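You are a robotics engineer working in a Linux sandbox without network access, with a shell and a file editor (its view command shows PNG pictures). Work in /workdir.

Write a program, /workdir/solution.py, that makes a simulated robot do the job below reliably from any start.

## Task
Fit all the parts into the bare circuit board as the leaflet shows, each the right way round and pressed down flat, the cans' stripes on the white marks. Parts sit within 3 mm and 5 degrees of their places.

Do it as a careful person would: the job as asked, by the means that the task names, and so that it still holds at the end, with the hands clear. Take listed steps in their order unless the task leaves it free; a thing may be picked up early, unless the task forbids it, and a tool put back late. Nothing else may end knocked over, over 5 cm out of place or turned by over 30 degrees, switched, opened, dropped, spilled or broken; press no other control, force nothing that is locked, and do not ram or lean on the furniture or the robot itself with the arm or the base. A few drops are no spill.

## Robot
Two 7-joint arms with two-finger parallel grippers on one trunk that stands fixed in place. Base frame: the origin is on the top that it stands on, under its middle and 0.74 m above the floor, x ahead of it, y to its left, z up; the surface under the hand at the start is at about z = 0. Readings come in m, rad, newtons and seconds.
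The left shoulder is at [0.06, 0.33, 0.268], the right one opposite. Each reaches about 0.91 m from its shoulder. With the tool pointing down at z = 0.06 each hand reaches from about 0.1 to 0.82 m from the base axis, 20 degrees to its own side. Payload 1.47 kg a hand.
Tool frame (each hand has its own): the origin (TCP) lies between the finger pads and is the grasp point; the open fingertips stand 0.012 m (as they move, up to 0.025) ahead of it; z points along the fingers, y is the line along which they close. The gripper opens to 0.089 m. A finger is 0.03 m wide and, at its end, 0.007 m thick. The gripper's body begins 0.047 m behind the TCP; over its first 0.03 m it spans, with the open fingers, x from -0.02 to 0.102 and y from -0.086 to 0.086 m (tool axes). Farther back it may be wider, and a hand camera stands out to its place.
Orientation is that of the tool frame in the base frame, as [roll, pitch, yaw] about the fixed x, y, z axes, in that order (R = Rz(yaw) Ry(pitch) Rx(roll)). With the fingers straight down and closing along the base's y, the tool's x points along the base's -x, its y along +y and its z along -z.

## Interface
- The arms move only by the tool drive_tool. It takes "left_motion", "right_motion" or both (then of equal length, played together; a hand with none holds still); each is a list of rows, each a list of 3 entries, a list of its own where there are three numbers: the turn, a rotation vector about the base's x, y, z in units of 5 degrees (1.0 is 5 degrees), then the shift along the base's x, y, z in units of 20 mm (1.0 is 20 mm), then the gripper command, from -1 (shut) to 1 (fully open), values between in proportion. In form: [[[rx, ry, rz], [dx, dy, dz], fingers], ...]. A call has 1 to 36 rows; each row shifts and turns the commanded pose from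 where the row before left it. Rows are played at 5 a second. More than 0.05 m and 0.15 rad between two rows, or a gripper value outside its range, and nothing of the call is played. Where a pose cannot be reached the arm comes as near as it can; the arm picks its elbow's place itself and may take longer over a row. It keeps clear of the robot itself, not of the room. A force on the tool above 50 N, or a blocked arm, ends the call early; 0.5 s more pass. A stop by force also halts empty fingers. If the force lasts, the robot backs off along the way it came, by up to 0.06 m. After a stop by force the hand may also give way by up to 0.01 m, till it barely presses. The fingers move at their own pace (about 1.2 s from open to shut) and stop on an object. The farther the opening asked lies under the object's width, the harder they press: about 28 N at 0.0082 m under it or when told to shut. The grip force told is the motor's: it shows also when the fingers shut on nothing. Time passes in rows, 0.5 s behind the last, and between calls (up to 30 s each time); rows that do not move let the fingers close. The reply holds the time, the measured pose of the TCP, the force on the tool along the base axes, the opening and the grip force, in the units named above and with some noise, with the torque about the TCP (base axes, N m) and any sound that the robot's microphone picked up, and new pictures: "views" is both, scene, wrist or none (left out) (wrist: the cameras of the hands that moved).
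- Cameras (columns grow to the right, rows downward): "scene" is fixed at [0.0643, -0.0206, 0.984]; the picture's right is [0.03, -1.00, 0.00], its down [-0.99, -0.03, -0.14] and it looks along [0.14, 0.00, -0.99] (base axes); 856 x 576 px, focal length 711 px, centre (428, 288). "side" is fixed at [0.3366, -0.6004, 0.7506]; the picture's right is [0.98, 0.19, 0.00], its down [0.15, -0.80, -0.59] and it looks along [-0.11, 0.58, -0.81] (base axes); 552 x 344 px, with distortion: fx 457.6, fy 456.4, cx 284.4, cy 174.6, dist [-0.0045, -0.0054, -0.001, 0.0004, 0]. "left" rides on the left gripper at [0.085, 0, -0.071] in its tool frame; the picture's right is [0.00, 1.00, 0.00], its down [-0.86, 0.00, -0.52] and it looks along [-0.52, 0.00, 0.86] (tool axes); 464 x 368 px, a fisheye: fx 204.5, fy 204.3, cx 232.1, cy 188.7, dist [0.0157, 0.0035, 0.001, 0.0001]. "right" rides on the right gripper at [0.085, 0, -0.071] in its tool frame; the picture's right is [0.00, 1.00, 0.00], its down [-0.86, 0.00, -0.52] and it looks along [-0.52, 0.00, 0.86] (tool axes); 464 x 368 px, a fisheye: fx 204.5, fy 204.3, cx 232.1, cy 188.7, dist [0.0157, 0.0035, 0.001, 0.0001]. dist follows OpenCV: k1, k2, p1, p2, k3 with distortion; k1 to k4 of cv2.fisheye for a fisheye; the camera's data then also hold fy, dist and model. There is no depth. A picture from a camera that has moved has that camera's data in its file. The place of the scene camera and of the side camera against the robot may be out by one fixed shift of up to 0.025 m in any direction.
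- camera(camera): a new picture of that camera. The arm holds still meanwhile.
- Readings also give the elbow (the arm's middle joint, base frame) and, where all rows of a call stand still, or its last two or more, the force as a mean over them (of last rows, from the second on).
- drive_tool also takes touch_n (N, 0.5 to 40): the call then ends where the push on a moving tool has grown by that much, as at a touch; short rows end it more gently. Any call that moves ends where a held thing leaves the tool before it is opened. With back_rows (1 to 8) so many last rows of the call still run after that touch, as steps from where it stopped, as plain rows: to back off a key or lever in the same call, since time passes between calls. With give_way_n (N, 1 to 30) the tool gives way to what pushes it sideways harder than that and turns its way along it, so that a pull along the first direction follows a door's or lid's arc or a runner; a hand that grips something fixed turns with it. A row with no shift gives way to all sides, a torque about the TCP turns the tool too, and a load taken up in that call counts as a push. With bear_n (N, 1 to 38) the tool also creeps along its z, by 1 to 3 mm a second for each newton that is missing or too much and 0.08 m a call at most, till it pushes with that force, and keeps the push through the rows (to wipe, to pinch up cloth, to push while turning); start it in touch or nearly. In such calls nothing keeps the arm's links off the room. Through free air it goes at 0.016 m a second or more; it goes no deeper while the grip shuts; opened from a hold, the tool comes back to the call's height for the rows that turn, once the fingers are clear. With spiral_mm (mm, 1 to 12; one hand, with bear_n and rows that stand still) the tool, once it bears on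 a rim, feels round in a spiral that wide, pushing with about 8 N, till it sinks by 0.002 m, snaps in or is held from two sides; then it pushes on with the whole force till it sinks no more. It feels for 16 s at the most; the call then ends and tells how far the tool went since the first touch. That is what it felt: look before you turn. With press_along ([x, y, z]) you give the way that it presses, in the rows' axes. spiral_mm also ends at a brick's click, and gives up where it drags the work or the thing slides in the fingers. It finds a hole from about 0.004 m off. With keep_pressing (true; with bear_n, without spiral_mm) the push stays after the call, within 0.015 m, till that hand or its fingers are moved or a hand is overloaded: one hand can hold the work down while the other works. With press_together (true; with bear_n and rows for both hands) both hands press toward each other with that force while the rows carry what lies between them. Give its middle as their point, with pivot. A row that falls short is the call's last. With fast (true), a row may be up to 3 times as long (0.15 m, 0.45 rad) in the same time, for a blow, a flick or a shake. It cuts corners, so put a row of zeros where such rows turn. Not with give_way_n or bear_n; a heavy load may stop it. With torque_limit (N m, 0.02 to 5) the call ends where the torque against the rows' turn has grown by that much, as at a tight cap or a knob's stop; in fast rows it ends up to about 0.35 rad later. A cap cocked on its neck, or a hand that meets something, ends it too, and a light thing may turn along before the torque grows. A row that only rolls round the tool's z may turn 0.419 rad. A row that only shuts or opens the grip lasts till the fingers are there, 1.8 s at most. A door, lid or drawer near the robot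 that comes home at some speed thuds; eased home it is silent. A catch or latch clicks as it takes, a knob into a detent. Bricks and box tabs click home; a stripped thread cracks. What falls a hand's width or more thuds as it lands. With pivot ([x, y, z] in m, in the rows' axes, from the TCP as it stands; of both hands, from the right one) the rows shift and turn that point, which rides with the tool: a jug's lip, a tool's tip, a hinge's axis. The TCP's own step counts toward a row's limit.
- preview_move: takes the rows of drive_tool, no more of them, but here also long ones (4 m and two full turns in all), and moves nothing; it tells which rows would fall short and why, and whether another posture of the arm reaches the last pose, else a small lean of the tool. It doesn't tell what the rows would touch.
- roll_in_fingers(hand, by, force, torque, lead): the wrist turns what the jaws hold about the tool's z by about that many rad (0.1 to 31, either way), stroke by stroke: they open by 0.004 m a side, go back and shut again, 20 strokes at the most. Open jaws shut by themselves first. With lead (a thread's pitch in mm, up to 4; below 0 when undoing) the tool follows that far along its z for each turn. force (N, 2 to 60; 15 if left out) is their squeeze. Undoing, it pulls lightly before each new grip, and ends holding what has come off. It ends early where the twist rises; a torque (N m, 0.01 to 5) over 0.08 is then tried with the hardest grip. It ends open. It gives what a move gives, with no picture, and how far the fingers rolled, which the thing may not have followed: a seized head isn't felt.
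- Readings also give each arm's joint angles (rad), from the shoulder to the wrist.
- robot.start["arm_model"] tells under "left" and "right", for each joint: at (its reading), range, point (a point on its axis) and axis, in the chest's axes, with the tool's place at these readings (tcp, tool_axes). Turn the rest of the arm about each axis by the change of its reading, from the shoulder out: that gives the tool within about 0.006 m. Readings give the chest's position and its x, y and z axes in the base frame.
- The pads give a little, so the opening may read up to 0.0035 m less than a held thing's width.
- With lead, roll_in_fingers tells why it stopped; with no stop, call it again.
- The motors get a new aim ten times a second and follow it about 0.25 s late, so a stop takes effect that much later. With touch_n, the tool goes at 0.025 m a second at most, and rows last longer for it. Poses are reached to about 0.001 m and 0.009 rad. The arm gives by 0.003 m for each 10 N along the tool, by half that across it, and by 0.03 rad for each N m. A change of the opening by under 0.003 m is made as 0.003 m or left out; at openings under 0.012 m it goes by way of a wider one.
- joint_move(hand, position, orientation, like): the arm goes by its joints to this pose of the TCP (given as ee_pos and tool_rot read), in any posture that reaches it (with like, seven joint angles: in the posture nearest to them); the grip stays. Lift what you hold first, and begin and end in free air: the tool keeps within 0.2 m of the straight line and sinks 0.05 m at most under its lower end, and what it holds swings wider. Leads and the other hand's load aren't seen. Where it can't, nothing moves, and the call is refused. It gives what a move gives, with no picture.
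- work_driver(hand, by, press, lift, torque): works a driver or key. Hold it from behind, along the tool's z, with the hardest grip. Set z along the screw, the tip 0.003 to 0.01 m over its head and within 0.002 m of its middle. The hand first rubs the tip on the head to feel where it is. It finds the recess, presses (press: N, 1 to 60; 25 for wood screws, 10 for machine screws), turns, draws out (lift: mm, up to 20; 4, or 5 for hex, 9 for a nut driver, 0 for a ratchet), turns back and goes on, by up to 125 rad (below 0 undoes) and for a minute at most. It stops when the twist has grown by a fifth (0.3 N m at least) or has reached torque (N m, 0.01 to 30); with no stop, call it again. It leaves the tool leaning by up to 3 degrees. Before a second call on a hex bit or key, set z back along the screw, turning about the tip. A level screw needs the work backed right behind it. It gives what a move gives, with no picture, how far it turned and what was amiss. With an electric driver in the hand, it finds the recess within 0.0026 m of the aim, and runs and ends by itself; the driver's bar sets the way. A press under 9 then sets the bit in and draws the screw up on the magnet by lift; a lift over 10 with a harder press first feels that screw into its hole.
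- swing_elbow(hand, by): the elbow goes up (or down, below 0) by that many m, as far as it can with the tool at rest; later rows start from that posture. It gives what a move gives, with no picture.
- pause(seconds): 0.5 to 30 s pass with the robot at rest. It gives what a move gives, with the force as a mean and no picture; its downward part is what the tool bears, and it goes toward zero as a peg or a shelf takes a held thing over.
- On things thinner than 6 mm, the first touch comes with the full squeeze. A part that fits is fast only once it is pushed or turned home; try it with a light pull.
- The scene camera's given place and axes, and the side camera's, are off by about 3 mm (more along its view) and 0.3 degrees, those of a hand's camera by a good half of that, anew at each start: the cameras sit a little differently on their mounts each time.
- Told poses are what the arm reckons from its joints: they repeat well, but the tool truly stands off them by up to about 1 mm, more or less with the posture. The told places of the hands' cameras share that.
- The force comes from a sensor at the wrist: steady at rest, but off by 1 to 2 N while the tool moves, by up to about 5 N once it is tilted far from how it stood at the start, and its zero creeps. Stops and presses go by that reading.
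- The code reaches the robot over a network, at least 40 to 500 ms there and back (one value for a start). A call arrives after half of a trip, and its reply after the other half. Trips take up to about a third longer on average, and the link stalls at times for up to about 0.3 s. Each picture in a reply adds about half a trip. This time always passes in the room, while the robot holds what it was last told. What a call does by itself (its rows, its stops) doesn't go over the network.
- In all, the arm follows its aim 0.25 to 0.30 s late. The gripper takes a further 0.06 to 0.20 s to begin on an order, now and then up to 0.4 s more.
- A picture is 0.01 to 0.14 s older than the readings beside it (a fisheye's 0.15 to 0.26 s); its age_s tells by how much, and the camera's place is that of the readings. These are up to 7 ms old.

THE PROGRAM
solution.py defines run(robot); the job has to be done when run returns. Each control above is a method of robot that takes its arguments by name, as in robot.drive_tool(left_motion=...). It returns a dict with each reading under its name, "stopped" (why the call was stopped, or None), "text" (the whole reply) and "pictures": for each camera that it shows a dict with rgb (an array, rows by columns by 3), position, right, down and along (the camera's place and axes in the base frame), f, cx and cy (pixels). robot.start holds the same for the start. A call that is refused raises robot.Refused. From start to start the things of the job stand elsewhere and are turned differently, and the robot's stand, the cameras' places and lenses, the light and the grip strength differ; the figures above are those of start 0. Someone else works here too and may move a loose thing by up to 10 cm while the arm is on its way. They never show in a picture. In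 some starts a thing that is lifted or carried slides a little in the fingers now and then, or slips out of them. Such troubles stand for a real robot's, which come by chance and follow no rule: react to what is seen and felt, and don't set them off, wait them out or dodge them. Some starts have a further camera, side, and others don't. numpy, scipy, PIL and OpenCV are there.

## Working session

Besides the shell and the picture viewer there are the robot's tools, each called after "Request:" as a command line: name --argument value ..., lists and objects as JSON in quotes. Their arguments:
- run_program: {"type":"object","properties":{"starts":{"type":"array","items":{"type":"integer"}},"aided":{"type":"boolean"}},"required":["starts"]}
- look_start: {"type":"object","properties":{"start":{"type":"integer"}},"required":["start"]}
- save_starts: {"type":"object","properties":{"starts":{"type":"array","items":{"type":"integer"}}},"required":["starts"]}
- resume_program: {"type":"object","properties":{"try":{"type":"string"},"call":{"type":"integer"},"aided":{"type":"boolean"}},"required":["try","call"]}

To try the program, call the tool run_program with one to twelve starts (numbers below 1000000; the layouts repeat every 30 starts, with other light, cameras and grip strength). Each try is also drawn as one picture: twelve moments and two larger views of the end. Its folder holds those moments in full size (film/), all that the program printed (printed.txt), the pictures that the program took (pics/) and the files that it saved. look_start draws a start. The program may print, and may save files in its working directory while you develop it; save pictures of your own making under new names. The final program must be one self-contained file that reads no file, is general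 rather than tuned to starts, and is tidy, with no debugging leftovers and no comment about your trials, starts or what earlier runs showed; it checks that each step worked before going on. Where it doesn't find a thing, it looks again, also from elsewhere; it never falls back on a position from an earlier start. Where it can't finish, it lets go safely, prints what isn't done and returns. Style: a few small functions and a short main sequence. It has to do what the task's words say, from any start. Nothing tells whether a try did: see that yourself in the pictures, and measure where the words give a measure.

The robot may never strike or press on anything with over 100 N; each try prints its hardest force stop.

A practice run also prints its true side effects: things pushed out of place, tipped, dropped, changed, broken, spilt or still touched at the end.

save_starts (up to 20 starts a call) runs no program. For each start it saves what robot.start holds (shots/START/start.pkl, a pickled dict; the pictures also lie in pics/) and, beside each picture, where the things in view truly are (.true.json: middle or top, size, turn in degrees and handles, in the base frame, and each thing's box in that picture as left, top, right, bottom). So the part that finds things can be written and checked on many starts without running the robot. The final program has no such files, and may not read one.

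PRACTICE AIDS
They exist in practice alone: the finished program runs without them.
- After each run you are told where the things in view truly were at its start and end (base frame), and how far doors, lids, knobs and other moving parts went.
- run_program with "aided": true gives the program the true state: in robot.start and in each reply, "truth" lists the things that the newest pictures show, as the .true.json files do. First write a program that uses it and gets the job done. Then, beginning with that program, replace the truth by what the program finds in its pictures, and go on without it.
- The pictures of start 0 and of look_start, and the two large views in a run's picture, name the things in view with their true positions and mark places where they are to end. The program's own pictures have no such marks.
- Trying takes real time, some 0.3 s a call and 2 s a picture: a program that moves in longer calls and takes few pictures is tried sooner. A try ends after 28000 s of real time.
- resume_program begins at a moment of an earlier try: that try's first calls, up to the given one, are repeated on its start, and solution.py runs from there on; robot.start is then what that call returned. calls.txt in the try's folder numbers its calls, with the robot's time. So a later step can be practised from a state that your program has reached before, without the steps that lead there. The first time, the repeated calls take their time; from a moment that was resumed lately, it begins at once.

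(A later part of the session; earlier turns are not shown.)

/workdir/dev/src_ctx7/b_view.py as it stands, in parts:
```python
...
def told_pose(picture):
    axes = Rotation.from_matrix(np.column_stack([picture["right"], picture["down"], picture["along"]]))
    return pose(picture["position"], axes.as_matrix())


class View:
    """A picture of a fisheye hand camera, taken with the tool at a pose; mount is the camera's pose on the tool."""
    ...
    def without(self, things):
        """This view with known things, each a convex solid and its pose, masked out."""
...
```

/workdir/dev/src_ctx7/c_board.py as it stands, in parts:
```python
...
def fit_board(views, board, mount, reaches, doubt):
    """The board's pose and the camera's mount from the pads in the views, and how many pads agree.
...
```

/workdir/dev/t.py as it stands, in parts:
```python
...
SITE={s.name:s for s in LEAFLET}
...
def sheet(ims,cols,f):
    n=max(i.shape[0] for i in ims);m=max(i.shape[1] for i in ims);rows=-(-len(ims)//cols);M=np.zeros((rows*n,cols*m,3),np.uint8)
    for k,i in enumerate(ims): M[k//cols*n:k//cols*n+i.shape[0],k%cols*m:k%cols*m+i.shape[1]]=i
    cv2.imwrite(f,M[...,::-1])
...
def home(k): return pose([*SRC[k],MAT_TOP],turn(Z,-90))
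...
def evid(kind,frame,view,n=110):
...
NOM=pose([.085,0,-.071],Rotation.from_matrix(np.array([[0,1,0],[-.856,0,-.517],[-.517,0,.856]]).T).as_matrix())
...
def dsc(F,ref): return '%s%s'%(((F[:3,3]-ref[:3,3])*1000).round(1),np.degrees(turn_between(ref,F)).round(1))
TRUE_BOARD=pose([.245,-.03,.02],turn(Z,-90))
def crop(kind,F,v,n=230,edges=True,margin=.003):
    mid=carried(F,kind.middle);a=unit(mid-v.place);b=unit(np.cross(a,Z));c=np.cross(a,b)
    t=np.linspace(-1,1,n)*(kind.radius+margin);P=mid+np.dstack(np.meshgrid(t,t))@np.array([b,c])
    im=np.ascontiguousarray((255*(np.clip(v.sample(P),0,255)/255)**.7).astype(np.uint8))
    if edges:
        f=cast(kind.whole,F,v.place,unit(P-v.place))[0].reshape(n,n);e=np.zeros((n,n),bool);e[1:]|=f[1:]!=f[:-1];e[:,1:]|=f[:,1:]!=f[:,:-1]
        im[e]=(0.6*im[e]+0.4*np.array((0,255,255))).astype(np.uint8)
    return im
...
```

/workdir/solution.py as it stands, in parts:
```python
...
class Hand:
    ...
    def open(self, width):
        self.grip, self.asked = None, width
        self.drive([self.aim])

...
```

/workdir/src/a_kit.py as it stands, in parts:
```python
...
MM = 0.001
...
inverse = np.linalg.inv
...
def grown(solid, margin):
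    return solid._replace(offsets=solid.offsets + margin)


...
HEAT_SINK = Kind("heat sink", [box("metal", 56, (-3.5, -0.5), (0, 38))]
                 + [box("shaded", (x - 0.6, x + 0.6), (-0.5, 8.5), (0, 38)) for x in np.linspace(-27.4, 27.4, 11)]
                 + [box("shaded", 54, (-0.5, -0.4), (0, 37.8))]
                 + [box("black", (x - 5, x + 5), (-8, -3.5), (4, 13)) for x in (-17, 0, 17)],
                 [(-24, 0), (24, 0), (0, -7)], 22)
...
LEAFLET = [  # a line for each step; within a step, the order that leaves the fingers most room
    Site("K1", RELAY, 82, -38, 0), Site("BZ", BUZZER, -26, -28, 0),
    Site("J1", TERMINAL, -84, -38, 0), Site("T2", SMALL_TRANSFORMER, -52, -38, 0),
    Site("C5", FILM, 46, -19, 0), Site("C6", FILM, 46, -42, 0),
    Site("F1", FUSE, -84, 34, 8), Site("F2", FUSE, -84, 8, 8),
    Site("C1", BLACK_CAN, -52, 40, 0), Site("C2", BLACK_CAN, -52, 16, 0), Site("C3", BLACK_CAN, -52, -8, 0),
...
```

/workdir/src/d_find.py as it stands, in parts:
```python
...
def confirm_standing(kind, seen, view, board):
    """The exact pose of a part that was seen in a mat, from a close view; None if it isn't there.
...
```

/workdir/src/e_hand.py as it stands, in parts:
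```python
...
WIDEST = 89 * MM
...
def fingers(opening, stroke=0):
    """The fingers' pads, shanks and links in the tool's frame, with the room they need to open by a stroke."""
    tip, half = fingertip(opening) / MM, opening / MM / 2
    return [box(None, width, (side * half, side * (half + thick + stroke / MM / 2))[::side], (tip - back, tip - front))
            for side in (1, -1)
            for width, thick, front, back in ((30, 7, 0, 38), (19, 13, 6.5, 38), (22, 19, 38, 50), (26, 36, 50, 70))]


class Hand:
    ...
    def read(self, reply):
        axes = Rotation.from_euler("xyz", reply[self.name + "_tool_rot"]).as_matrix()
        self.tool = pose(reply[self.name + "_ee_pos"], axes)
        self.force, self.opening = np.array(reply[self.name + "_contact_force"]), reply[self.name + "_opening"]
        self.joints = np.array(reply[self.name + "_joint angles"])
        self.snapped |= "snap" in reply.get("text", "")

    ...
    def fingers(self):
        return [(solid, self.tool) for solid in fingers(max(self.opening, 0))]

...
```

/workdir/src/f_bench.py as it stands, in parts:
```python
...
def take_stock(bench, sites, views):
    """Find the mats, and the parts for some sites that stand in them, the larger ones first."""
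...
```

Request:
run_program --starts '[31,32,33,34,35,36,37,38,39,40,41,42]'

```text
start 31: the program ran to its end; ended at 1027 s after 654 calls; force stops 0; side effects: none; picture: runs/042_start31/film.png
truly, at the start (base frame, m): round buzzer middle [0.198, 0.163, 0.016], turned -90.0 degrees; blue relay middle [0.198, -0.223, 0.019], turned -90.0 degrees; green terminal connector middle [0.198, 0.287, 0.02], turned -90.0 degrees; small transformer middle [0.198, 0.225, 0.02], turned -90.0 degrees; red film capacitor middle [0.198, -0.285, 0.021], turned -90.0 degrees; red film capacitor middle [0.198, -0.347, 0.021], turned -90.0 degrees; orange blade fuse middle [0.26, 0.287, 0.017], turned -90.0 degrees; orange blade fuse middle [0.26, 0.225, 0.017], turned -90.0 degrees; black can capacitor middle [0.322, 0.287, 0.024], turned -90.0 degrees; black can capacitor middle [0.322, 0.225, 0.024], turned -90.0 degrees; black can capacitor middle [0.26, 0.163, 0.024], turned -90.0 degrees; green control card middle [0.259, -0.223, 0.025], turned -90.0 degrees; heat sink middle [0.323, -0.232, 0.03], turned -90.0 degrees; heat sink middle [0.323, -0.338, 0.03], turned -90.0 degrees; copper ring inductor middle [0.26, -0.291, 0.03], turned -90.0 degrees; brown can capacitor middle [0.26, -0.347, 0.031], turned -90.0 degrees
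truly, at the end (base frame, m): round buzzer middle [0.217, -0.004, 0.022], turned -90.0 degrees; blue relay middle [0.207, -0.112, 0.025], turned -90.0 degrees; green terminal connector middle [0.207, 0.054, 0.026], turned -90.0 degrees; small transformer middle [0.207, 0.022, 0.027], turned -90.0 degrees; red film capacitor middle [0.226, -0.076, 0.027], turned -90.0 degrees; red film capacitor middle [0.203, -0.076, 0.028], turned -90.0 degrees; orange blade fuse middle [0.253, 0.054, 0.031], turned -90.0 degrees; orange blade fuse middle [0.279, 0.054, 0.031], turned -90.0 degrees; black can capacitor middle [0.237, 0.022, 0.03], turned -90.0 degrees; black can capacitor middle [0.261, 0.022, 0.03], turned -90.0 degrees; black can capacitor middle [0.285, 0.022, 0.03], turned -90.0 degrees; green control card middle [0.202, -0.034, 0.031], turned -90.0 degrees; heat sink middle [0.289, -0.094, 0.036], turned -90.0 degrees; heat sink middle [0.289, -0.026, 0.036], turned -90.0 degrees; copper ring inductor middle [0.249, -0.114, 0.036], turned -90.0 degrees; brown can capacitor middle [0.255, -0.076, 0.037], turned -90.0 degrees
black can C2: the fingers have no room with the part as it sits in them
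All parts are fitted.

start 32: the program ran to its end; ended at 938 s after 622 calls; force stops 0; side effects: none; picture: runs/042_start32/film.png
truly, at the start (base frame, m): round buzzer middle [0.198, 0.163, 0.016], turned -90.0 degrees; blue relay middle [0.198, -0.223, 0.019], turned -90.0 degrees; green terminal connector middle [0.198, 0.287, 0.02], turned -90.0 degrees; small transformer middle [0.198, 0.225, 0.02], turned -90.0 degrees; red film capacitor middle [0.198, -0.285, 0.021], turned -90.0 degrees; red film capacitor middle [0.198, -0.347, 0.021], turned -90.0 degrees; orange blade fuse middle [0.26, 0.287, 0.017], turned -90.0 degrees; orange blade fuse middle [0.26, 0.225, 0.017], turned -90.0 degrees; black can capacitor middle [0.322, 0.287, 0.024], turned -90.0 degrees; black can capacitor middle [0.322, 0.225, 0.024], turned -90.0 degrees; black can capacitor middle [0.26, 0.163, 0.024], turned -90.0 degrees; green control card middle [0.259, -0.223, 0.025], turned -90.0 degrees; heat sink middle [0.323, -0.232, 0.03], turned -90.0 degrees; heat sink middle [0.323, -0.338, 0.03], turned -90.0 degrees; copper ring inductor middle [0.26, -0.291, 0.03], turned -90.0 degrees; brown can capacitor middle [0.26, -0.347, 0.031], turned -90.0 degrees
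truly, at the end (base frame, m): round buzzer middle [0.217, -0.004, 0.022], turned -90.0 degrees; blue relay middle [0.207, -0.112, 0.025], turned -90.0 degrees; green terminal connector middle [0.207, 0.054, 0.026], turned -90.0 degrees; small transformer middle [0.207, 0.022, 0.026], turned -90.0 degrees; red film capacitor middle [0.226, -0.076, 0.027], turned -90.0 degrees; red film capacitor middle [0.203, -0.076, 0.027], turned -90.0 degrees; orange blade fuse middle [0.253, 0.054, 0.031], turned -90.0 degrees; orange blade fuse middle [0.279, 0.054, 0.031], turned -90.0 degrees; black can capacitor middle [0.237, 0.022, 0.03], turned -90.0 degrees; black can capacitor middle [0.261, 0.022, 0.03], turned -90.0 degrees; black can capacitor middle [0.285, 0.022, 0.03], turned -90.0 degrees; green control card middle [0.202, -0.034, 0.031], turned -90.0 degrees; heat sink middle [0.29, -0.094, 0.037], turned -90.0 degrees; heat sink middle [0.289, -0.026, 0.036], turned -90.0 degrees; copper ring inductor middle [0.249, -0.114, 0.036], turned -90.0 degrees; brown can capacitor middle [0.255, -0.076, 0.037], turned -90.0 degrees
All parts are fitted.

start 33: the program ran to its end; ended at 863 s after 625 calls; force stops 1, the hardest at 50 N; side effects: none; picture: runs/042_start33/film.png
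truly, at the start (base frame, m): round buzzer middle [0.198, 0.163, 0.016], turned -90.0 degrees; blue relay middle [0.198, -0.223, 0.019], turned -90.0 degrees; green terminal connector middle [0.198, 0.287, 0.02], turned -90.0 degrees; small transformer middle [0.198, 0.225, 0.02], turned -90.0 degrees; red film capacitor middle [0.198, -0.285, 0.021], turned -90.0 degrees; red film capacitor middle [0.198, -0.347, 0.021], turned -90.0 degrees; orange blade fuse middle [0.26, 0.287, 0.017], turned -90.0 degrees; orange blade fuse middle [0.26, 0.225, 0.017], turned -90.0 degrees; black can capacitor middle [0.322, 0.287, 0.024], turned -90.0 degrees; black can capacitor middle [0.322, 0.225, 0.024], turned -90.0 degrees; black can capacitor middle [0.26, 0.163, 0.024], turned -90.0 degrees; green control card middle [0.259, -0.223, 0.025], turned -90.0 degrees; heat sink middle [0.323, -0.232, 0.03], turned -90.0 degrees; heat sink middle [0.323, -0.338, 0.03], turned -90.0 degrees; copper ring inductor middle [0.26, -0.291, 0.03], turned -90.0 degrees; brown can capacitor middle [0.26, -0.347, 0.031], turned -90.0 degrees
truly, at the end (base frame, m): round buzzer middle [0.217, -0.004, 0.022], turned -90.0 degrees; blue relay middle [0.207, -0.112, 0.025], turned -90.0 degrees; green terminal connector middle [0.207, 0.054, 0.026], turned -90.0 degrees; small transformer middle [0.207, 0.022, 0.026], turned -90.0 degrees; red film capacitor middle [0.226, -0.076, 0.027], turned -90.0 degrees; red film capacitor middle [0.203, -0.076, 0.027], turned -90.0 degrees; orange blade fuse middle [0.253, 0.054, 0.031], turned -90.0 degrees; orange blade fuse middle [0.279, 0.054, 0.031], turned -90.0 degrees; black can capacitor middle [0.237, 0.022, 0.03], turned -90.0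 degrees; black can capacitor middle [0.261, 0.022, 0.03], turned -90.0 degrees; black can capacitor middle [0.285, 0.022, 0.031], turned -90.0 degrees; green control card middle [0.202, -0.034, 0.031], turned -90.0 degrees; heat sink middle [0.289, -0.094, 0.036], turned -90.0 degrees; heat sink middle [0.289, -0.026, 0.036], turned -90.0 degrees; copper ring inductor middle [0.249, -0.114, 0.036], turned -90.0 degrees; brown can capacitor middle [0.255, -0.076, 0.037], turned -90.0 degrees
All parts are fitted.

start 34: the program ran to its end; ended at 1495 s after 857 calls; force stops 0; side effects: none; picture: runs/042_start34/film.png
truly, at the start (base frame, m): round buzzer middle [0.198, 0.163, 0.016], turned -90.0 degrees; blue relay middle [0.198, -0.223, 0.019], turned -90.0 degrees; green terminal connector middle [0.198, 0.287, 0.02], turned -90.0 degrees; small transformer middle [0.198, 0.225, 0.02], turned -90.0 degrees; red film capacitor middle [0.198, -0.285, 0.021], turned -90.0 degrees; red film capacitor middle [0.198, -0.347, 0.021], turned -90.0 degrees; orange blade fuse middle [0.26, 0.287, 0.017], turned -90.0 degrees; orange blade fuse middle [0.26, 0.225, 0.017], turned -90.0 degrees; black can capacitor middle [0.322, 0.287, 0.024], turned -90.0 degrees; black can capacitor middle [0.322, 0.225, 0.024], turned -90.0 degrees; black can capacitor middle [0.26, 0.163, 0.024], turned -90.0 degrees; green control card middle [0.259, -0.223, 0.025], turned -90.0 degrees; heat sink middle [0.323, -0.232, 0.03], turned -90.0 degrees; heat sink middle [0.323, -0.338, 0.03], turned -90.0 degrees; copper ring inductor middle [0.26, -0.291, 0.03], turned -90.0 degrees; brown can capacitor middle [0.26, -0.347, 0.031], turned -90.0 degrees
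truly, at the end (base frame, m): round buzzer middle [0.217, -0.004, 0.023], turned -90.0 degrees; blue relay middle [0.207, -0.112, 0.025], turned -90.0 degrees; green terminal connector middle [0.207, 0.054, 0.026], turned -90.0 degrees; small transformer middle [0.207, 0.022, 0.026], turned -90.0 degrees; red film capacitor middle [0.226, -0.076, 0.027], turned -90.0 degrees; red film capacitor middle [0.203, -0.076, 0.027], turned -90.0 degrees; orange blade fuse middle [0.253, 0.054, 0.031], turned -90.0 degrees; orange blade fuse middle [0.279, 0.054, 0.031], turned -90.0 degrees; black can capacitor middle [0.237, 0.022, 0.03], turned -90.0 degrees; black can capacitor middle [0.261, 0.022, 0.031], turned -90.0 degrees; black can capacitor middle [0.285, 0.022, 0.03], turned -90.0 degrees; green control card middle [0.202, -0.034, 0.031], turned -90.0 degrees; heat sink middle [0.289, -0.026, 0.037], turned -90.0 degrees; heat sink middle [0.289, -0.094, 0.036], turned -90.0 degrees; copper ring inductor middle [0.249, -0.114, 0.036], turned -90.0 degrees; brown can capacitor middle [0.255, -0.076, 0.037], turned -90.0 degrees
black can C1: the right hand did not get where it was sent
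heat sink Q1: the part does not stand as it did
heat sink Q1: the part has to be laid in the open first
All parts are fitted.

start 35: the program ran to its end; ended at 1025 s after 662 calls; force stops 0; side effects: none; picture: runs/042_start35/film.png
truly, at the start (base frame, m): round buzzer middle [0.198, 0.163, 0.016], turned -90.0 degrees; blue relay middle [0.198, -0.223, 0.019], turned -90.0 degrees; green terminal connector middle [0.198, 0.287, 0.02], turned -90.0 degrees; small transformer middle [0.198, 0.225, 0.02], turned -90.0 degrees; red film capacitor middle [0.198, -0.285, 0.021], turned -90.0 degrees; red film capacitor middle [0.198, -0.347, 0.021], turned -90.0 degrees; orange blade fuse middle [0.26, 0.287, 0.017], turned -90.0 degrees; orange blade fuse middle [0.26, 0.225, 0.017], turned -90.0 degrees; black can capacitor middle [0.322, 0.287, 0.024], turned -90.0 degrees; black can capacitor middle [0.322, 0.225, 0.024], turned -90.0 degrees; black can capacitor middle [0.26, 0.163, 0.024], turned -90.0 degrees; green control card middle [0.259, -0.223, 0.025], turned -90.0 degrees; heat sink middle [0.323, -0.232, 0.03], turned -90.0 degrees; heat sink middle [0.323, -0.338, 0.03], turned -90.0 degrees; copper ring inductor middle [0.26, -0.291, 0.03], turned -90.0 degrees; brown can capacitor middle [0.26, -0.347, 0.031], turned -90.0 degrees
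truly, at the end (base frame, m): round buzzer middle [0.217, -0.004, 0.022], turned -90.0 degrees; blue relay middle [0.207, -0.112, 0.025], turned -90.0 degrees; green terminal connector middle [0.207, 0.054, 0.027], turned -90.0 degrees; small transformer middle [0.207, 0.022, 0.026], turned -90.0 degrees; red film capacitor middle [0.226, -0.076, 0.027], turned -90.0 degrees; red film capacitor middle [0.203, -0.076, 0.027], turned -90.0 degrees; orange blade fuse middle [0.253, 0.054, 0.031], turned -90.0 degrees; orange blade fuse middle [0.279, 0.054, 0.031], turned -90.0 degrees; black can capacitor middle [0.237, 0.022, 0.03], turned -90.0 degrees; black can capacitor middle [0.261, 0.022, 0.03], turned -90.0 degrees; black can capacitor middle [0.285, 0.022, 0.03], turned -90.0 degrees; green control card middle [0.202, -0.034, 0.032], turned -90.0 degrees; heat sink middle [0.289, -0.094, 0.036], turned -90.0 degrees; heat sink middle [0.289, -0.026, 0.037], turned -90.0 degrees; copper ring inductor middle [0.249, -0.114, 0.036], turned -90.0 degrees; brown can capacitor middle [0.255, -0.076, 0.037], turned -90.0 degrees
All parts are fitted.

start 36: the program ran to its end; ended at 1062 s after 619 calls; force stops 0; side effects: none; picture: runs/042_start36/film.png
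truly, at the start (base frame, m): round buzzer middle [0.198, 0.163, 0.016], turned -90.0 degrees; blue relay middle [0.198, -0.223, 0.019], turned -90.0 degrees; green terminal connector middle [0.198, 0.287, 0.02], turned -90.0 degrees; small transformer middle [0.198, 0.225, 0.02], turned -90.0 degrees; red film capacitor middle [0.198, -0.285, 0.021], turned -90.0 degrees; red film capacitor middle [0.198, -0.347, 0.021], turned -90.0 degrees; orange blade fuse middle [0.26, 0.287, 0.017], turned -90.0 degrees; orange blade fuse middle [0.26, 0.225, 0.017], turned -90.0 degrees; black can capacitor middle [0.322, 0.287, 0.024], turned -90.0 degrees; black can capacitor middle [0.322, 0.225, 0.024], turned -90.0 degrees; black can capacitor middle [0.26, 0.163, 0.024], turned -90.0 degrees; green control card middle [0.259, -0.223, 0.025], turned -90.0 degrees; heat sink middle [0.323, -0.232, 0.03], turned -90.0 degrees; heat sink middle [0.323, -0.338, 0.03], turned -90.0 degrees; copper ring inductor middle [0.26, -0.291, 0.03], turned -90.0 degrees; brown can capacitor middle [0.26, -0.347, 0.031], turned -90.0 degrees
truly, at the end (base frame, m): round buzzer middle [0.217, -0.004, 0.022], turned -90.0 degrees; blue relay middle [0.207, -0.112, 0.025], turned -90.0 degrees; green terminal connector middle [0.207, 0.054, 0.026], turned -90.0 degrees; small transformer middle [0.207, 0.022, 0.026], turned -90.0 degrees; red film capacitor middle [0.203, -0.076, 0.027], turned -90.0 degrees; red film capacitor middle [0.226, -0.076, 0.027], turned -90.0 degrees; orange blade fuse middle [0.253, 0.054, 0.031], turned -90.0 degrees; orange blade fuse middle [0.279, 0.054, 0.031], turned -90.0 degrees; black can capacitor middle [0.237, 0.022, 0.03], turned -90.0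 degrees; black can capacitor middle [0.261, 0.022, 0.031], turned -90.0 degrees; black can capacitor middle [0.285, 0.022, 0.03], turned -90.0 degrees; green control card middle [0.202, -0.034, 0.032], turned -90.0 degrees; heat sink middle [0.289, -0.094, 0.036], turned -90.0 degrees; heat sink middle [0.289, -0.026, 0.036], turned -90.0 degrees; copper ring inductor middle [0.249, -0.114, 0.036], turned -90.0 degrees; brown can capacitor middle [0.255, -0.076, 0.037], turned -90.0 degrees
All parts are fitted.

start 37: the program ran to its end; ended at 1591 s after 970 calls; force stops 0; side effects: none; picture: runs/042_start37/film.png
truly, at the start (base frame, m): round buzzer middle [0.198, 0.163, 0.016], turned -90.0 degrees; blue relay middle [0.198, -0.223, 0.019], turned -90.0 degrees; green terminal connector middle [0.198, 0.287, 0.02], turned -90.0 degrees; small transformer middle [0.198, 0.225, 0.02], turned -90.0 degrees; red film capacitor middle [0.198, -0.285, 0.021], turned -90.0 degrees; red film capacitor middle [0.198, -0.347, 0.021], turned -90.0 degrees; orange blade fuse middle [0.26, 0.287, 0.017], turned -90.0 degrees; orange blade fuse middle [0.26, 0.225, 0.017], turned -90.0 degrees; black can capacitor middle [0.322, 0.287, 0.024], turned -90.0 degrees; black can capacitor middle [0.322, 0.225, 0.024], turned -90.0 degrees; black can capacitor middle [0.26, 0.163, 0.024], turned -90.0 degrees; green control card middle [0.259, -0.223, 0.025], turned -90.0 degrees; heat sink middle [0.323, -0.232, 0.03], turned -90.0 degrees; heat sink middle [0.323, -0.338, 0.03], turned -90.0 degrees; copper ring inductor middle [0.26, -0.291, 0.03], turned -90.0 degrees; brown can capacitor middle [0.26, -0.347, 0.031], turned -90.0 degrees
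truly, at the end (base frame, m): round buzzer middle [0.217, -0.004, 0.022], turned -90.0 degrees; blue relay middle [0.207, -0.112, 0.025], turned -90.0 degrees; green terminal connector middle [0.207, 0.054, 0.027], turned -90.0 degrees; small transformer middle [0.207, 0.022, 0.027], turned -90.0 degrees; red film capacitor middle [0.226, -0.076, 0.027], turned -90.0 degrees; red film capacitor middle [0.203, -0.076, 0.027], turned -90.0 degrees; orange blade fuse middle [0.253, 0.054, 0.032], turned -90.0 degrees; orange blade fuse middle [0.279, 0.054, 0.031], turned -90.0 degrees; black can capacitor middle [0.237, 0.022, 0.03], turned -90.0 degrees; black can capacitor middle [0.261, 0.022, 0.03], turned -90.0 degrees; black can capacitor middle [0.285, 0.022, 0.03], turned -90.0 degrees; green control card middle [0.202, -0.034, 0.031], turned -90.0 degrees; heat sink middle [0.289, -0.026, 0.037], turned -90.0 degrees; heat sink middle [0.289, -0.094, 0.036], turned -90.0 degrees; copper ring inductor middle [0.249, -0.114, 0.036], turned -90.0 degrees; brown can capacitor middle [0.255, -0.076, 0.037], turned -90.0 degrees
inductor L1: the part was not heard to go home
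inductor L1: the part slipped out of the fingers
inductor L1: the part has to be laid in the open first
All parts are fitted.

start 38: the program ran to its end; ended at 965 s after 621 calls; force stops 0; side effects: none; picture: runs/042_start38/film.png
truly, at the start (base frame, m): round buzzer middle [0.198, 0.163, 0.016], turned -90.0 degrees; blue relay middle [0.198, -0.223, 0.019], turned -90.0 degrees; green terminal connector middle [0.198, 0.287, 0.02], turned -90.0 degrees; small transformer middle [0.198, 0.225, 0.02], turned -90.0 degrees; red film capacitor middle [0.198, -0.285, 0.021], turned -90.0 degrees; red film capacitor middle [0.198, -0.347, 0.021], turned -90.0 degrees; orange blade fuse middle [0.26, 0.287, 0.017], turned -90.0 degrees; orange blade fuse middle [0.26, 0.225, 0.017], turned -90.0 degrees; black can capacitor middle [0.322, 0.287, 0.024], turned -90.0 degrees; black can capacitor middle [0.322, 0.225, 0.024], turned -90.0 degrees; black can capacitor middle [0.26, 0.163, 0.024], turned -90.0 degrees; green control card middle [0.259, -0.223, 0.025], turned -90.0 degrees; heat sink middle [0.323, -0.232, 0.03], turned -90.0 degrees; heat sink middle [0.323, -0.338, 0.03], turned -90.0 degrees; copper ring inductor middle [0.26, -0.291, 0.03], turned -90.0 degrees; brown can capacitor middle [0.26, -0.347, 0.031], turned -90.0 degrees
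truly, at the end (base frame, m): round buzzer middle [0.217, -0.004, 0.022], turned -90.0 degrees; blue relay middle [0.207, -0.112, 0.025], turned -90.0 degrees; green terminal connector middle [0.207, 0.054, 0.027], turned -90.0 degrees; small transformer middle [0.207, 0.022, 0.026], turned -90.0 degrees; red film capacitor middle [0.226, -0.076, 0.027], turned -90.0 degrees; red film capacitor middle [0.203, -0.076, 0.027], turned -90.0 degrees; orange blade fuse middle [0.279, 0.054, 0.031], turned -90.0 degrees; orange blade fuse middle [0.253, 0.054, 0.031], turned -90.0 degrees; black can capacitor middle [0.237, 0.022, 0.03], turned -90.0 degrees; black can capacitor middle [0.285, 0.022, 0.03], turned -90.0 degrees; black can capacitor middle [0.261, 0.022, 0.03], turned -90.0 degrees; green control card middle [0.202, -0.034, 0.031], turned -90.0 degrees; heat sink middle [0.289, -0.094, 0.036], turned -90.0 degrees; heat sink middle [0.289, -0.026, 0.036], turned -90.0 degrees; copper ring inductor middle [0.249, -0.114, 0.036], turned -90.0 degrees; brown can capacitor middle [0.255, -0.076, 0.037], turned -90.0 degrees
All parts are fitted.

start 39: the program ran to its end; ended at 903 s after 618 calls; force stops 0; side effects: none; picture: runs/042_start39/film.png
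truly, at the start (base frame, m): round buzzer middle [0.198, 0.163, 0.016], turned -90.0 degrees; blue relay middle [0.198, -0.223, 0.019], turned -90.0 degrees; green terminal connector middle [0.198, 0.287, 0.02], turned -90.0 degrees; small transformer middle [0.198, 0.225, 0.02], turned -90.0 degrees; red film capacitor middle [0.198, -0.285, 0.021], turned -90.0 degrees; red film capacitor middle [0.198, -0.347, 0.021], turned -90.0 degrees; orange blade fuse middle [0.26, 0.287, 0.017], turned -90.0 degrees; orange blade fuse middle [0.26, 0.225, 0.017], turned -90.0 degrees; black can capacitor middle [0.322, 0.287, 0.024], turned -90.0 degrees; black can capacitor middle [0.322, 0.225, 0.024], turned -90.0 degrees; black can capacitor middle [0.26, 0.163, 0.024], turned -90.0 degrees; green control card middle [0.259, -0.223, 0.025], turned -90.0 degrees; heat sink middle [0.323, -0.232, 0.03], turned -90.0 degrees; heat sink middle [0.323, -0.338, 0.03], turned -90.0 degrees; copper ring inductor middle [0.26, -0.291, 0.03], turned -90.0 degrees; brown can capacitor middle [0.26, -0.347, 0.031], turned -90.0 degrees
truly, at the end (base frame, m): round buzzer middle [0.217, -0.004, 0.023], turned -90.0 degrees; blue relay middle [0.207, -0.112, 0.025], turned -90.0 degrees; green terminal connector middle [0.207, 0.054, 0.026], turned -90.0 degrees; small transformer middle [0.207, 0.022, 0.026], turned -90.0 degrees; red film capacitor middle [0.226, -0.076, 0.027], turned -90.0 degrees; red film capacitor middle [0.203, -0.076, 0.027], turned -90.0 degrees; orange blade fuse middle [0.253, 0.054, 0.031], turned -90.0 degrees; orange blade fuse middle [0.279, 0.054, 0.031], turned -90.0 degrees; black can capacitor middle [0.237, 0.022, 0.03], turned -90.0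 degrees; black can capacitor middle [0.261, 0.022, 0.03], turned -90.0 degrees; black can capacitor middle [0.285, 0.022, 0.03], turned -90.0 degrees; green control card middle [0.202, -0.034, 0.031], turned -90.0 degrees; heat sink middle [0.289, -0.094, 0.036], turned -90.0 degrees; heat sink middle [0.289, -0.026, 0.036], turned -90.0 degrees; copper ring inductor middle [0.249, -0.114, 0.036], turned -90.0 degrees; brown can capacitor middle [0.255, -0.076, 0.037], turned -90.0 degrees
All parts are fitted.

start 40: the program ran to its end; ended at 976 s after 626 calls; force stops 1, the hardest at 53 N; side effects: none; picture: runs/042_start40/film.png
truly, at the start (base frame, m): round buzzer middle [0.198, 0.163, 0.016], turned -90.0 degrees; blue relay middle [0.198, -0.223, 0.019], turned -90.0 degrees; green terminal connector middle [0.198, 0.287, 0.02], turned -90.0 degrees; small transformer middle [0.198, 0.225, 0.02], turned -90.0 degrees; red film capacitor middle [0.198, -0.285, 0.021], turned -90.0 degrees; red film capacitor middle [0.198, -0.347, 0.021], turned -90.0 degrees; orange blade fuse middle [0.26, 0.287, 0.017], turned -90.0 degrees; orange blade fuse middle [0.26, 0.225, 0.017], turned -90.0 degrees; black can capacitor middle [0.322, 0.287, 0.024], turned -90.0 degrees; black can capacitor middle [0.322, 0.225, 0.024], turned -90.0 degrees; black can capacitor middle [0.26, 0.163, 0.024], turned -90.0 degrees; green control card middle [0.259, -0.223, 0.025], turned -90.0 degrees; heat sink middle [0.323, -0.232, 0.03], turned -90.0 degrees; heat sink middle [0.323, -0.338, 0.03], turned -90.0 degrees; copper ring inductor middle [0.26, -0.291, 0.03], turned -90.0 degrees; brown can capacitor middle [0.26, -0.347, 0.031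], turned -90.0 degrees
truly, at the end (base frame, m): round buzzer middle [0.217, -0.004, 0.022], turned -90.0 degrees; blue relay middle [0.207, -0.112, 0.025], turned -90.0 degrees; green terminal connector middle [0.207, 0.054, 0.026], turned -90.0 degrees; small transformer middle [0.207, 0.022, 0.027], turned -90.0 degrees; red film capacitor middle [0.226, -0.076, 0.027], turned -90.0 degrees; red film capacitor middle [0.203, -0.076, 0.027], turned -90.0 degrees; orange blade fuse middle [0.253, 0.054, 0.031], turned -90.0 degrees; orange blade fuse middle [0.279, 0.054, 0.032], turned -90.0 degrees; black can capacitor middle [0.237, 0.022, 0.031], turned -90.0 degrees; black can capacitor middle [0.261, 0.022, 0.031], turned -90.0 degrees; black can capacitor middle [0.285, 0.022, 0.031], turned -90.0 degrees; green control card middle [0.202, -0.034, 0.032], turned -90.0 degrees; heat sink middle [0.289, -0.094, 0.036], turned -90.0 degrees; heat sink middle [0.289, -0.026, 0.036], turned -90.0 degrees; copper ring inductor middle [0.249, -0.114, 0.036], turned -90.0 degrees; brown can capacitor middle [0.255, -0.076, 0.037], turned -90.0 degrees
All parts are fitted.

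start 41: the program ran to its end; ended at 931 s after 653 calls; force stops 0; side effects: none; picture: runs/042_start41/film.png
truly, at the start (base frame, m): round buzzer middle [0.198, 0.163, 0.016], turned -90.0 degrees; blue relay middle [0.198, -0.223, 0.019], turned -90.0 degrees; green terminal connector middle [0.198, 0.287, 0.02], turned -90.0 degrees; small transformer middle [0.198, 0.225, 0.02], turned -90.0 degrees; red film capacitor middle [0.198, -0.285, 0.021], turned -90.0 degrees; red film capacitor middle [0.198, -0.347, 0.021], turned -90.0 degrees; orange blade fuse middle [0.26, 0.287, 0.017], turned -90.0 degrees; orange blade fuse middle [0.26, 0.225, 0.017], turned -90.0 degrees; black can capacitor middle [0.322, 0.287, 0.024], turned -90.0 degrees; black can capacitor middle [0.322, 0.225, 0.024], turned -90.0 degrees; black can capacitor middle [0.26, 0.163, 0.024], turned -90.0 degrees; green control card middle [0.259, -0.223, 0.025], turned -90.0 degrees; heat sink middle [0.323, -0.232, 0.03], turned -90.0 degrees; heat sink middle [0.323, -0.338, 0.03], turned -90.0 degrees; copper ring inductor middle [0.26, -0.291, 0.03], turned -90.0 degrees; brown can capacitor middle [0.26, -0.347, 0.031], turned -90.0 degrees
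truly, at the end (base frame, m): round buzzer middle [0.217, -0.004, 0.022], turned -90.0 degrees; blue relay middle [0.207, -0.112, 0.025], turned -90.0 degrees; green terminal connector middle [0.207, 0.054, 0.026], turned -90.0 degrees; small transformer middle [0.207, 0.022, 0.026], turned -90.0 degrees; red film capacitor middle [0.226, -0.076, 0.027], turned -90.0 degrees; red film capacitor middle [0.203, -0.076, 0.027], turned -90.0 degrees; orange blade fuse middle [0.279, 0.054, 0.031], turned -90.0 degrees; orange blade fuse middle [0.253, 0.054, 0.031], turned -90.0 degrees; black can capacitor middle [0.237, 0.022, 0.031], turned -90.0 degrees; black can capacitor middle [0.261, 0.022, 0.03], turned -90.0 degrees; black can capacitor middle [0.285, 0.022, 0.03], turned -90.0 degrees; green control card middle [0.202, -0.034, 0.031], turned -90.0 degrees; heat sink middle [0.289, -0.094, 0.036], turned -90.0 degrees; heat sink middle [0.289, -0.026, 0.036], turned -90.0 degrees; copper ring inductor middle [0.249, -0.114, 0.036], turned -90.0 degrees; brown can capacitor middle [0.255, -0.076, 0.037], turned -90.0 degrees
All parts are fitted.

start 42: the program ran to its end; ended at 887 s after 647 calls; force stops 1, the hardest at 50 N; side effects: none; picture: runs/042_start42/film.png
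truly, at the start (base frame, m): round buzzer middle [0.198, 0.163, 0.016], turned -90.0 degrees; blue relay middle [0.198, -0.223, 0.019], turned -90.0 degrees; green terminal connector middle [0.198, 0.287, 0.02], turned -90.0 degrees; small transformer middle [0.198, 0.225, 0.02], turned -90.0 degrees; red film capacitor middle [0.198, -0.285, 0.021], turned -90.0 degrees; red film capacitor middle [0.198, -0.347, 0.021], turned -90.0 degrees; orange blade fuse middle [0.26, 0.287, 0.017], turned -90.0 degrees; orange blade fuse middle [0.26, 0.225, 0.017], turned -90.0 degrees; black can capacitor middle [0.322, 0.287, 0.024], turned -90.0 degrees; black can capacitor middle [0.322, 0.225, 0.024], turned -90.0 degrees; black can capacitor middle [0.26, 0.163, 0.024], turned -90.0 degrees; green control card middle [0.259, -0.223, 0.025], turned -90.0 degrees; heat sink middle [0.323, -0.232, 0.03], turned -90.0 degrees; heat sink middle [0.323, -0.338, 0.03], turned -90.0 degrees; copper ring inductor middle [0.26, -0.291, 0.03], turned -90.0 degrees; brown can capacitor middle [0.26, -0.347, 0.031], turned -90.0 degrees
truly, at the end (base frame, m): round buzzer middle [0.217, -0.004, 0.022], turned -90.0 degrees; blue relay middle [0.207, -0.112, 0.025], turned -90.0 degrees; green terminal connector middle [0.207, 0.054, 0.026], turned -90.0 degrees; small transformer middle [0.207, 0.022, 0.026], turned -90.0 degrees; red film capacitor middle [0.226, -0.076, 0.027], turned -90.0 degrees; red film capacitor middle [0.203, -0.076, 0.027], turned -90.0 degrees; orange blade fuse middle [0.253, 0.054, 0.031], turned -90.0 degrees; orange blade fuse middle [0.279, 0.054, 0.031], turned -90.0 degrees; black can capacitor middle [0.237, 0.022, 0.03], turned -90.0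 degrees; black can capacitor middle [0.261, 0.022, 0.03], turned -90.0 degrees; black can capacitor middle [0.285, 0.022, 0.03], turned -90.0 degrees; green control card middle [0.202, -0.034, 0.032], turned -90.0 degrees; heat sink middle [0.289, -0.094, 0.036], turned -90.0 degrees; heat sink middle [0.289, -0.026, 0.036], turned -90.0 degrees; copper ring inductor middle [0.249, -0.114, 0.036], turned -90.0 degrees; brown can capacitor middle [0.255, -0.076, 0.037], turned -90.0 degrees
All parts are fitted.
```

```bash
cd /workdir && cp solution.py dev/solution_042.py; ls runs/042_start34/film runs/042_start34/pics | head -30; ls runs/042_start34/pics | wc -l; python3 -c "
from PIL import Image
import glob
for f in sorted(glob.glob('runs/042_start34/film/*'))[-3:]: print(f,Image.open(f).size)"
```

```text
runs/042_start34/film:
00_0s.png
01_47s.png
02_79s.png
03_144s.png
04_227s.png
05_359s.png
06_496s.png
07_687s.png
08_853s.png
09_1083s.png
10_1272s.png
11_1495s.png

runs/042_start34/pics:
000_left.json
000_left.png
000_right.json
000_right.png
000_scene.json
000_scene.png
000_side.json
000_side.png
005_right.json
005_right.png
009_right.json
009_right.png
012_right.json
012_right.png
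016_right.json
184
runs/042_start34/film/09_1083s.png (640, 400)
runs/042_start34/film/10_1272s.png (640, 400)
runs/042_start34/film/11_1495s.png (640, 400)
```

View /workdir/runs/042_start34/film.png

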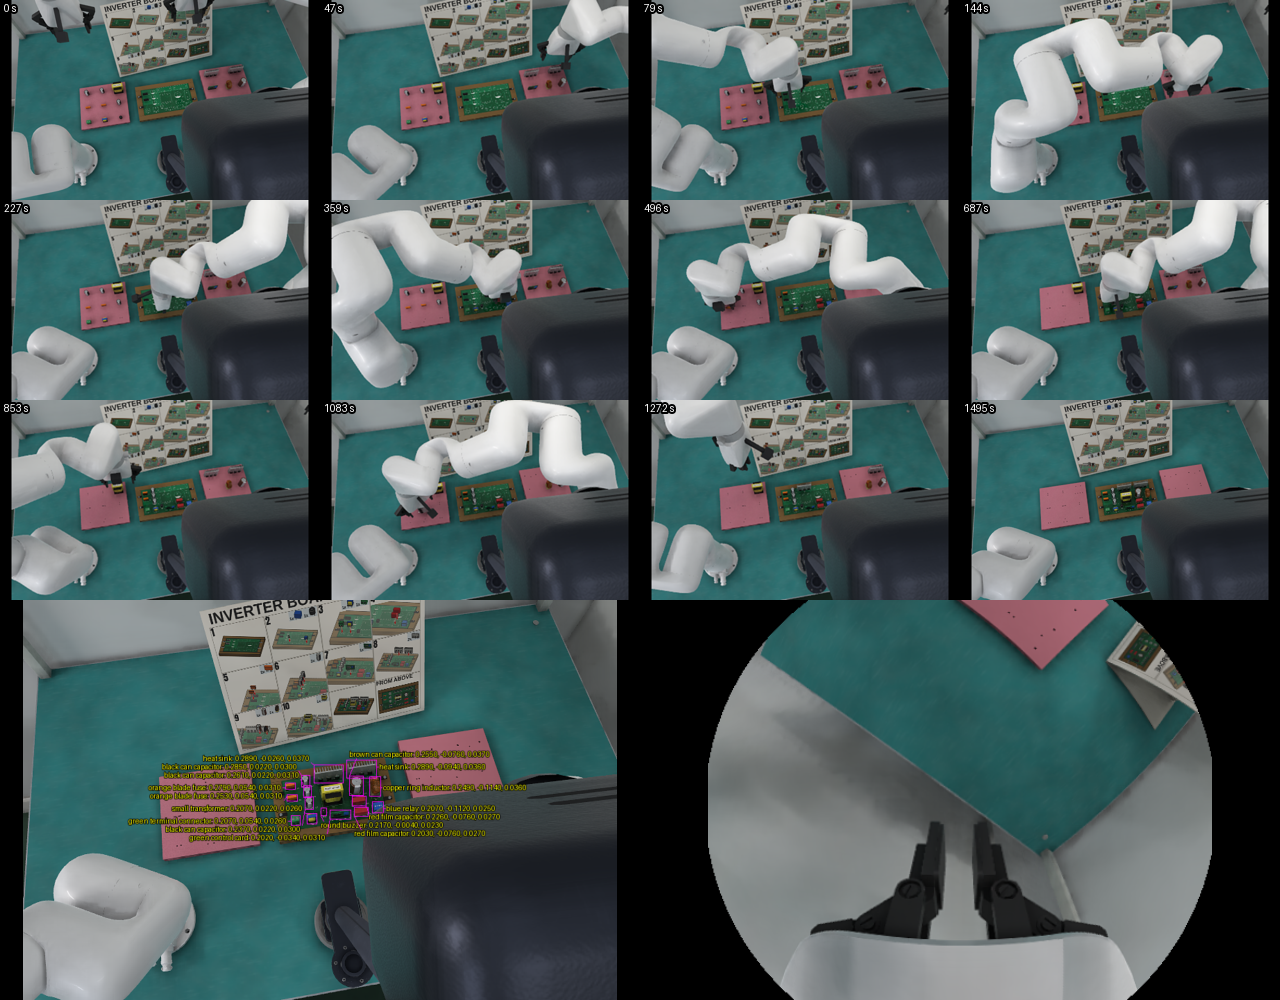

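```bash
cd /workdir && export OMP_NUM_THREADS=1 OPENBLAS_NUM_THREADS=1 && python3 - <<'E'
import json,glob,numpy as np
calls={}
for l in open('runs/042_start34/calls.txt'):
    a=l.split();
    try: calls[int(a[0].split('-')[-1])]=float(a[1])
    except: pass
out=[]
for f in sorted(glob.glob('runs/042_start34/pics/*.json')):
    d=json.load(open(f));n=int(f.split('/')[-1].split('_')[0])
    if 'position' in d and n>0: out.append('%d%s@%d(%d,%d,%d)'%(n,f.split('_')[-1][0],calls.get(n,-1),*np.array(d['position'])*1000))
print(' '.join(out));print(d)
E
cat dev/stock2.py dev/calset.py
```

```text
5r@9(214,0,219) 9r@15(231,-30,190) 12r@18(175,-30,126) 16r@22(179,39,160) 19r@27(178,-99,160) 23r@33(254,55,160) 27r@43(330,-30,159) 33r@51(185,-199,199) 38r@57(247,-295,199) 42r@68(206,-264,200) 47r@73(235,-139,199) 56l@84(215,0,220) 60l@92(231,-30,193) 63l@95(174,-30,131) 67l@105(179,39,165) 70l@109(179,-101,165) 74l@114(254,-114,164) 78l@119(330,-29,164) 84l@146(185,199,200) 89l@157(246,295,200) 93l@164(205,264,200) 98l@169(235,140,200) 106l@177(282,-222,160) 147r@248(199,247,161) 177r@297(283,287,160) 203r@343(199,311,160) 235l@389(283,-285,160) 268l@448(282,-345,160) 303r@504(175,226,159) 339r@545(345,288,160) 399r@638(176,164,161) 409r@652(201,21,159) 431r@685(238,226,160) 441r@707(177,21,159) 460r@737(238,287,160) 469r@757(152,21,155) 494l@810(344,-223,161) 528r@868(326,-424,161) 533r@873(185,-199,200) 537r@878(247,-294,199) 541r@883(205,-264,199) 545r@887(235,-140,199) 553l@897(184,200,201) 557l@903(245,296,200) 561l@908(205,265,200) 565l@916(234,140,200) 569l@921(215,141,200) 573l@926(299,56,200) 578l@931(384,140,200) 583r@936(185,-199,199) 587r@942(246,-295,200) 591r@946(205,-263,199) 595r@952(235,-139,199) 599r@964(214,-39,199) 603r@970(200,45,199) 607r@975(160,-14,199)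 612r@981(306,-394,199) 616r@987(241,-444,200) 621l@996(184,201,200) 625l@1029(246,296,200) 629l@1043(205,265,200) 633l@1050(234,140,201) 637l@1062(214,41,200) 641l@1073(199,-44,200) 645l@1084(159,15,200) 650l@1089(306,395,199) 654l@1095(239,445,201) 659r@1103(248,-208,160) 663r@1108(298,-152,159) 667r@1142(374,-158,160) 671r@1157(414,-223,160) 675r@1174(360,-291,159) 679r@1181(314,-315,159) 703r@1242(166,175,163) 707r@1248(152,249,163) 711r@1252(203,305,163) 715r@1256(279,298,163) 719r@1261(319,233,163) 723r@1277(292,163,163) 737l@1306(194,114,249) 740l@1309(278,53,310) 743l@1312(364,113,250) 746l@1315(280,174,189) 790r@1391(324,-252,161) 821l@1432(173,-347,162) 830l@1450(170,-77,169) 853l@1485(345,-291,160) 895l@-1(237,160,160)
{'position': [0.2378, 0.1606, 0.1604], 'right': [-0.0039, 1.0, -0.0019], 'down': [0.8561, 0.0044, 0.5168], 'along': [0.5168, 0.0004, -0.8561], 'f': 204.5, 'cx': 232.1, 'cy': 188.7, 'fy': 204.3, 'dist': [0.0157, 0.0035, 0.001, 0.0001], 'model': 'fisheye', 'age_s': 0.188}
exec(open('/workdir/dev/t.py').read())
class B: pass
_fs=find_standing;_sa=stand_at;SC=[]
def stand_at(*a):
    r=_sa(*a);SC.append((r[1].max(),r[0][0][:2,3]));return r
def find_standing(kind,*a):
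    SC.clear();r=_fs(kind,*a);s=sorted(SC,key=lambda s:-s[0])
    good=lambda p:any(SITE[k].kind is kind and np.linalg.norm(p-SRC[k])<.008 for k in SRC)
    tr=max([v for v,p in s if good(p)],default=0);fa=max([v for v,p in s if not good(p)],default=0)
    OUTS.append((kind.name[:7],tr,fa,r is not None and good(r[:2,3]),None if r is None else r[:2,3]));return r
for f in sorted(glob.glob('/workdir/dev/cal/*%s.pkl'%(sys.argv[1] if sys.argv[1:] else ''))):
    L=[r for r in pickle.load(open(f,'rb')) if r['tag'][1]=='look_round']
    if len(L)<6: continue
    b=B();b.hands=[B(),B()];b.hands[1].board=L[-1]['board'];b.mats=[];OUTS=[]
    take_stock(b,LEAFLET,[view_of(r) for r in L])
    print(f[-14:-4],len(L),len(b.mats),' '.join('%s%s %.2f/%.2f'%('' if ok else 'BAD%s '%p,n,t,fa) for n,t,fa,ok,p in OUTS if not ok or t-fa<.25 or t<.35),flush=True)
# collect calibration + survey views of many starts in one small file each
import pickle,sys,os
for run in sys.argv[1:]:
    out='/workdir/dev/cal/%s.pkl'%os.path.basename(run)
    if not os.path.exists(out):
        L=[r for r in pickle.load(open(run+'/log.pkl','rb')) if r.get('tag') and r['tag'][0]=='survey']
        pickle.dump(L,open(out,'wb'));del L
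```

```bash
cd /workdir && export OMP_NUM_THREADS=1 OPENBLAS_NUM_THREADS=1 && cat > dev/un.py <<'E'
exec(open('/workdir/dev/t.py').read())
import json
from PIL import Image
def load(run):
    out=[]
    for f in sorted(glob.glob('/workdir/runs/%s/pics/*.json'%run),key=lambda f:int(f.split('/')[-1].split('_')[0])):
        n,arm=f.split('/')[-1][:-5].split('_')[:2];n=int(n)
        if n==0 or arm not in('left','right'): continue
        d=json.load(open(f));d['rgb']=np.array(Image.open(f[:-5]+'.png').convert('RGB'));out.append((n,arm,d))
    return out
def mk(d,mount,opening=WIDEST):
    T=told_pose(d)@inverse(NOM);return View(d,T,mount).without([(s,T) for s in fingers(opening)])
def cal(Ps):
    C={}
    for arm in('right','left'):
        V=[mk(d,NOM) for n,a,d in Ps if a==arm][:7]
        C[arm]=fit_board(V,TRUE_BOARD,NOM,(6*MM,3*MM,1*MM),1)
    return C
class B: pass
def stock(Ps,C):
    V=[mk(d,C[a][1]) for arm in('right','left') for n,a,d in [p for p in Ps if p[1]==arm][7:11]]
    b=B();b.hands=[B(),B()];b.hands[1].board=C['left'][0];b.mats=[];take_stock(b,LEAFLET,V);return b
E
cat > /tmp/a.py <<'E'
exec(open('/workdir/dev/un.py').read())
Ps=load('042_start34');C=cal(Ps);print([c[2] for c in C.values()]);b=stock(Ps,C)
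print({s.name:(f[:2,3]*1000).round().tolist()+[round(np.degrees(np.arctan2(f[1,0],f[0,0])))] for s,f in b.loose.items()})
d=[d for n,a,d in Ps if n==528][0];v=mk(d,C['right'][1]);seen=b.loose[SITE['Q1']]
v=v.without([(grown(s.kind.hull,2*MM),f) for s,f in b.loose.items() if s.name in('Q2','C4','L1','T1')])
_l=likeness
def likeness(k,fr,vs):
    r=_l(k,fr,vs);print(r,[dsc(f,home('Q2')) for f in fr]);return r
print(confirm_standing(HEAT_SINK,seen,v,C['right'][0]))
sheet([crop(HEAT_SINK,seen,v,400,margin=.02),cv2.resize(evid(HEAT_SINK,seen,v,200),(200,400))],2,'v/a.png')
E
python3 /tmp/a.py
```

```text
[202, 204]
{'T1': [323.0, 160.0, -90], 'Q1': [327.0, -337.0, 90], 'Q2': [323.0, -232.0, -90], 'C4': [260.0, -347.0, -90], 'L1': [260.0, -291.0, -90], 'U1': [260.0, -222.0, -90], 'C1': [260.0, 163.0, -90], 'C2': [322.0, 226.0, -90], 'C3': [322.0, 287.0, -90], 'T2': [198.0, 225.0, -90], 'K1': [198.0, -223.0, -90], 'C5': [198.0, -284.0, -90], 'C6': [198.0, -346.0, -90], 'J1': [198.0, 288.0, -90], 'F1': [260.0, 226.0, -90], 'F2': [260.0, 288.0, -90], 'BZ': [198.0, 163.0, -90]}
(array([1.12, 0.89, 0.99, 1.13, 1.13, 1.06, 1.  , 0.83]), array([-3.46, -3.88, -4.2 , -3.46, -3.46, -4.19, -3.89, -4.53])) ['[ 0.7  0.7 -0.5][-0.  -0.  -0.1]', '[ 0.7 -4.7 -0.5][-0. -0.  0.]', '[ 0.7 -3.1 -0.5][ 0. -0.  0.]', '[ 0.7  0.7 -0.5][-0. -0.  0.]', '[ 0.7  0.7 -0.5][-0. -0.  0.]', '[ 0.6  4.5 -0.5][-0.  0.  0.]', '[ 0.6  6.2 -0.5][-0.  0.  0.]', '[ 0.6 10.1 -0.5][-0.  0.  0.]']
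[[ 0.    1.   -0.    0.32]
 [-1.    0.    0.   -0.34]
 [ 0.    0.    1.    0.01]
 [ 0.    0.    0.    1.  ]]
```

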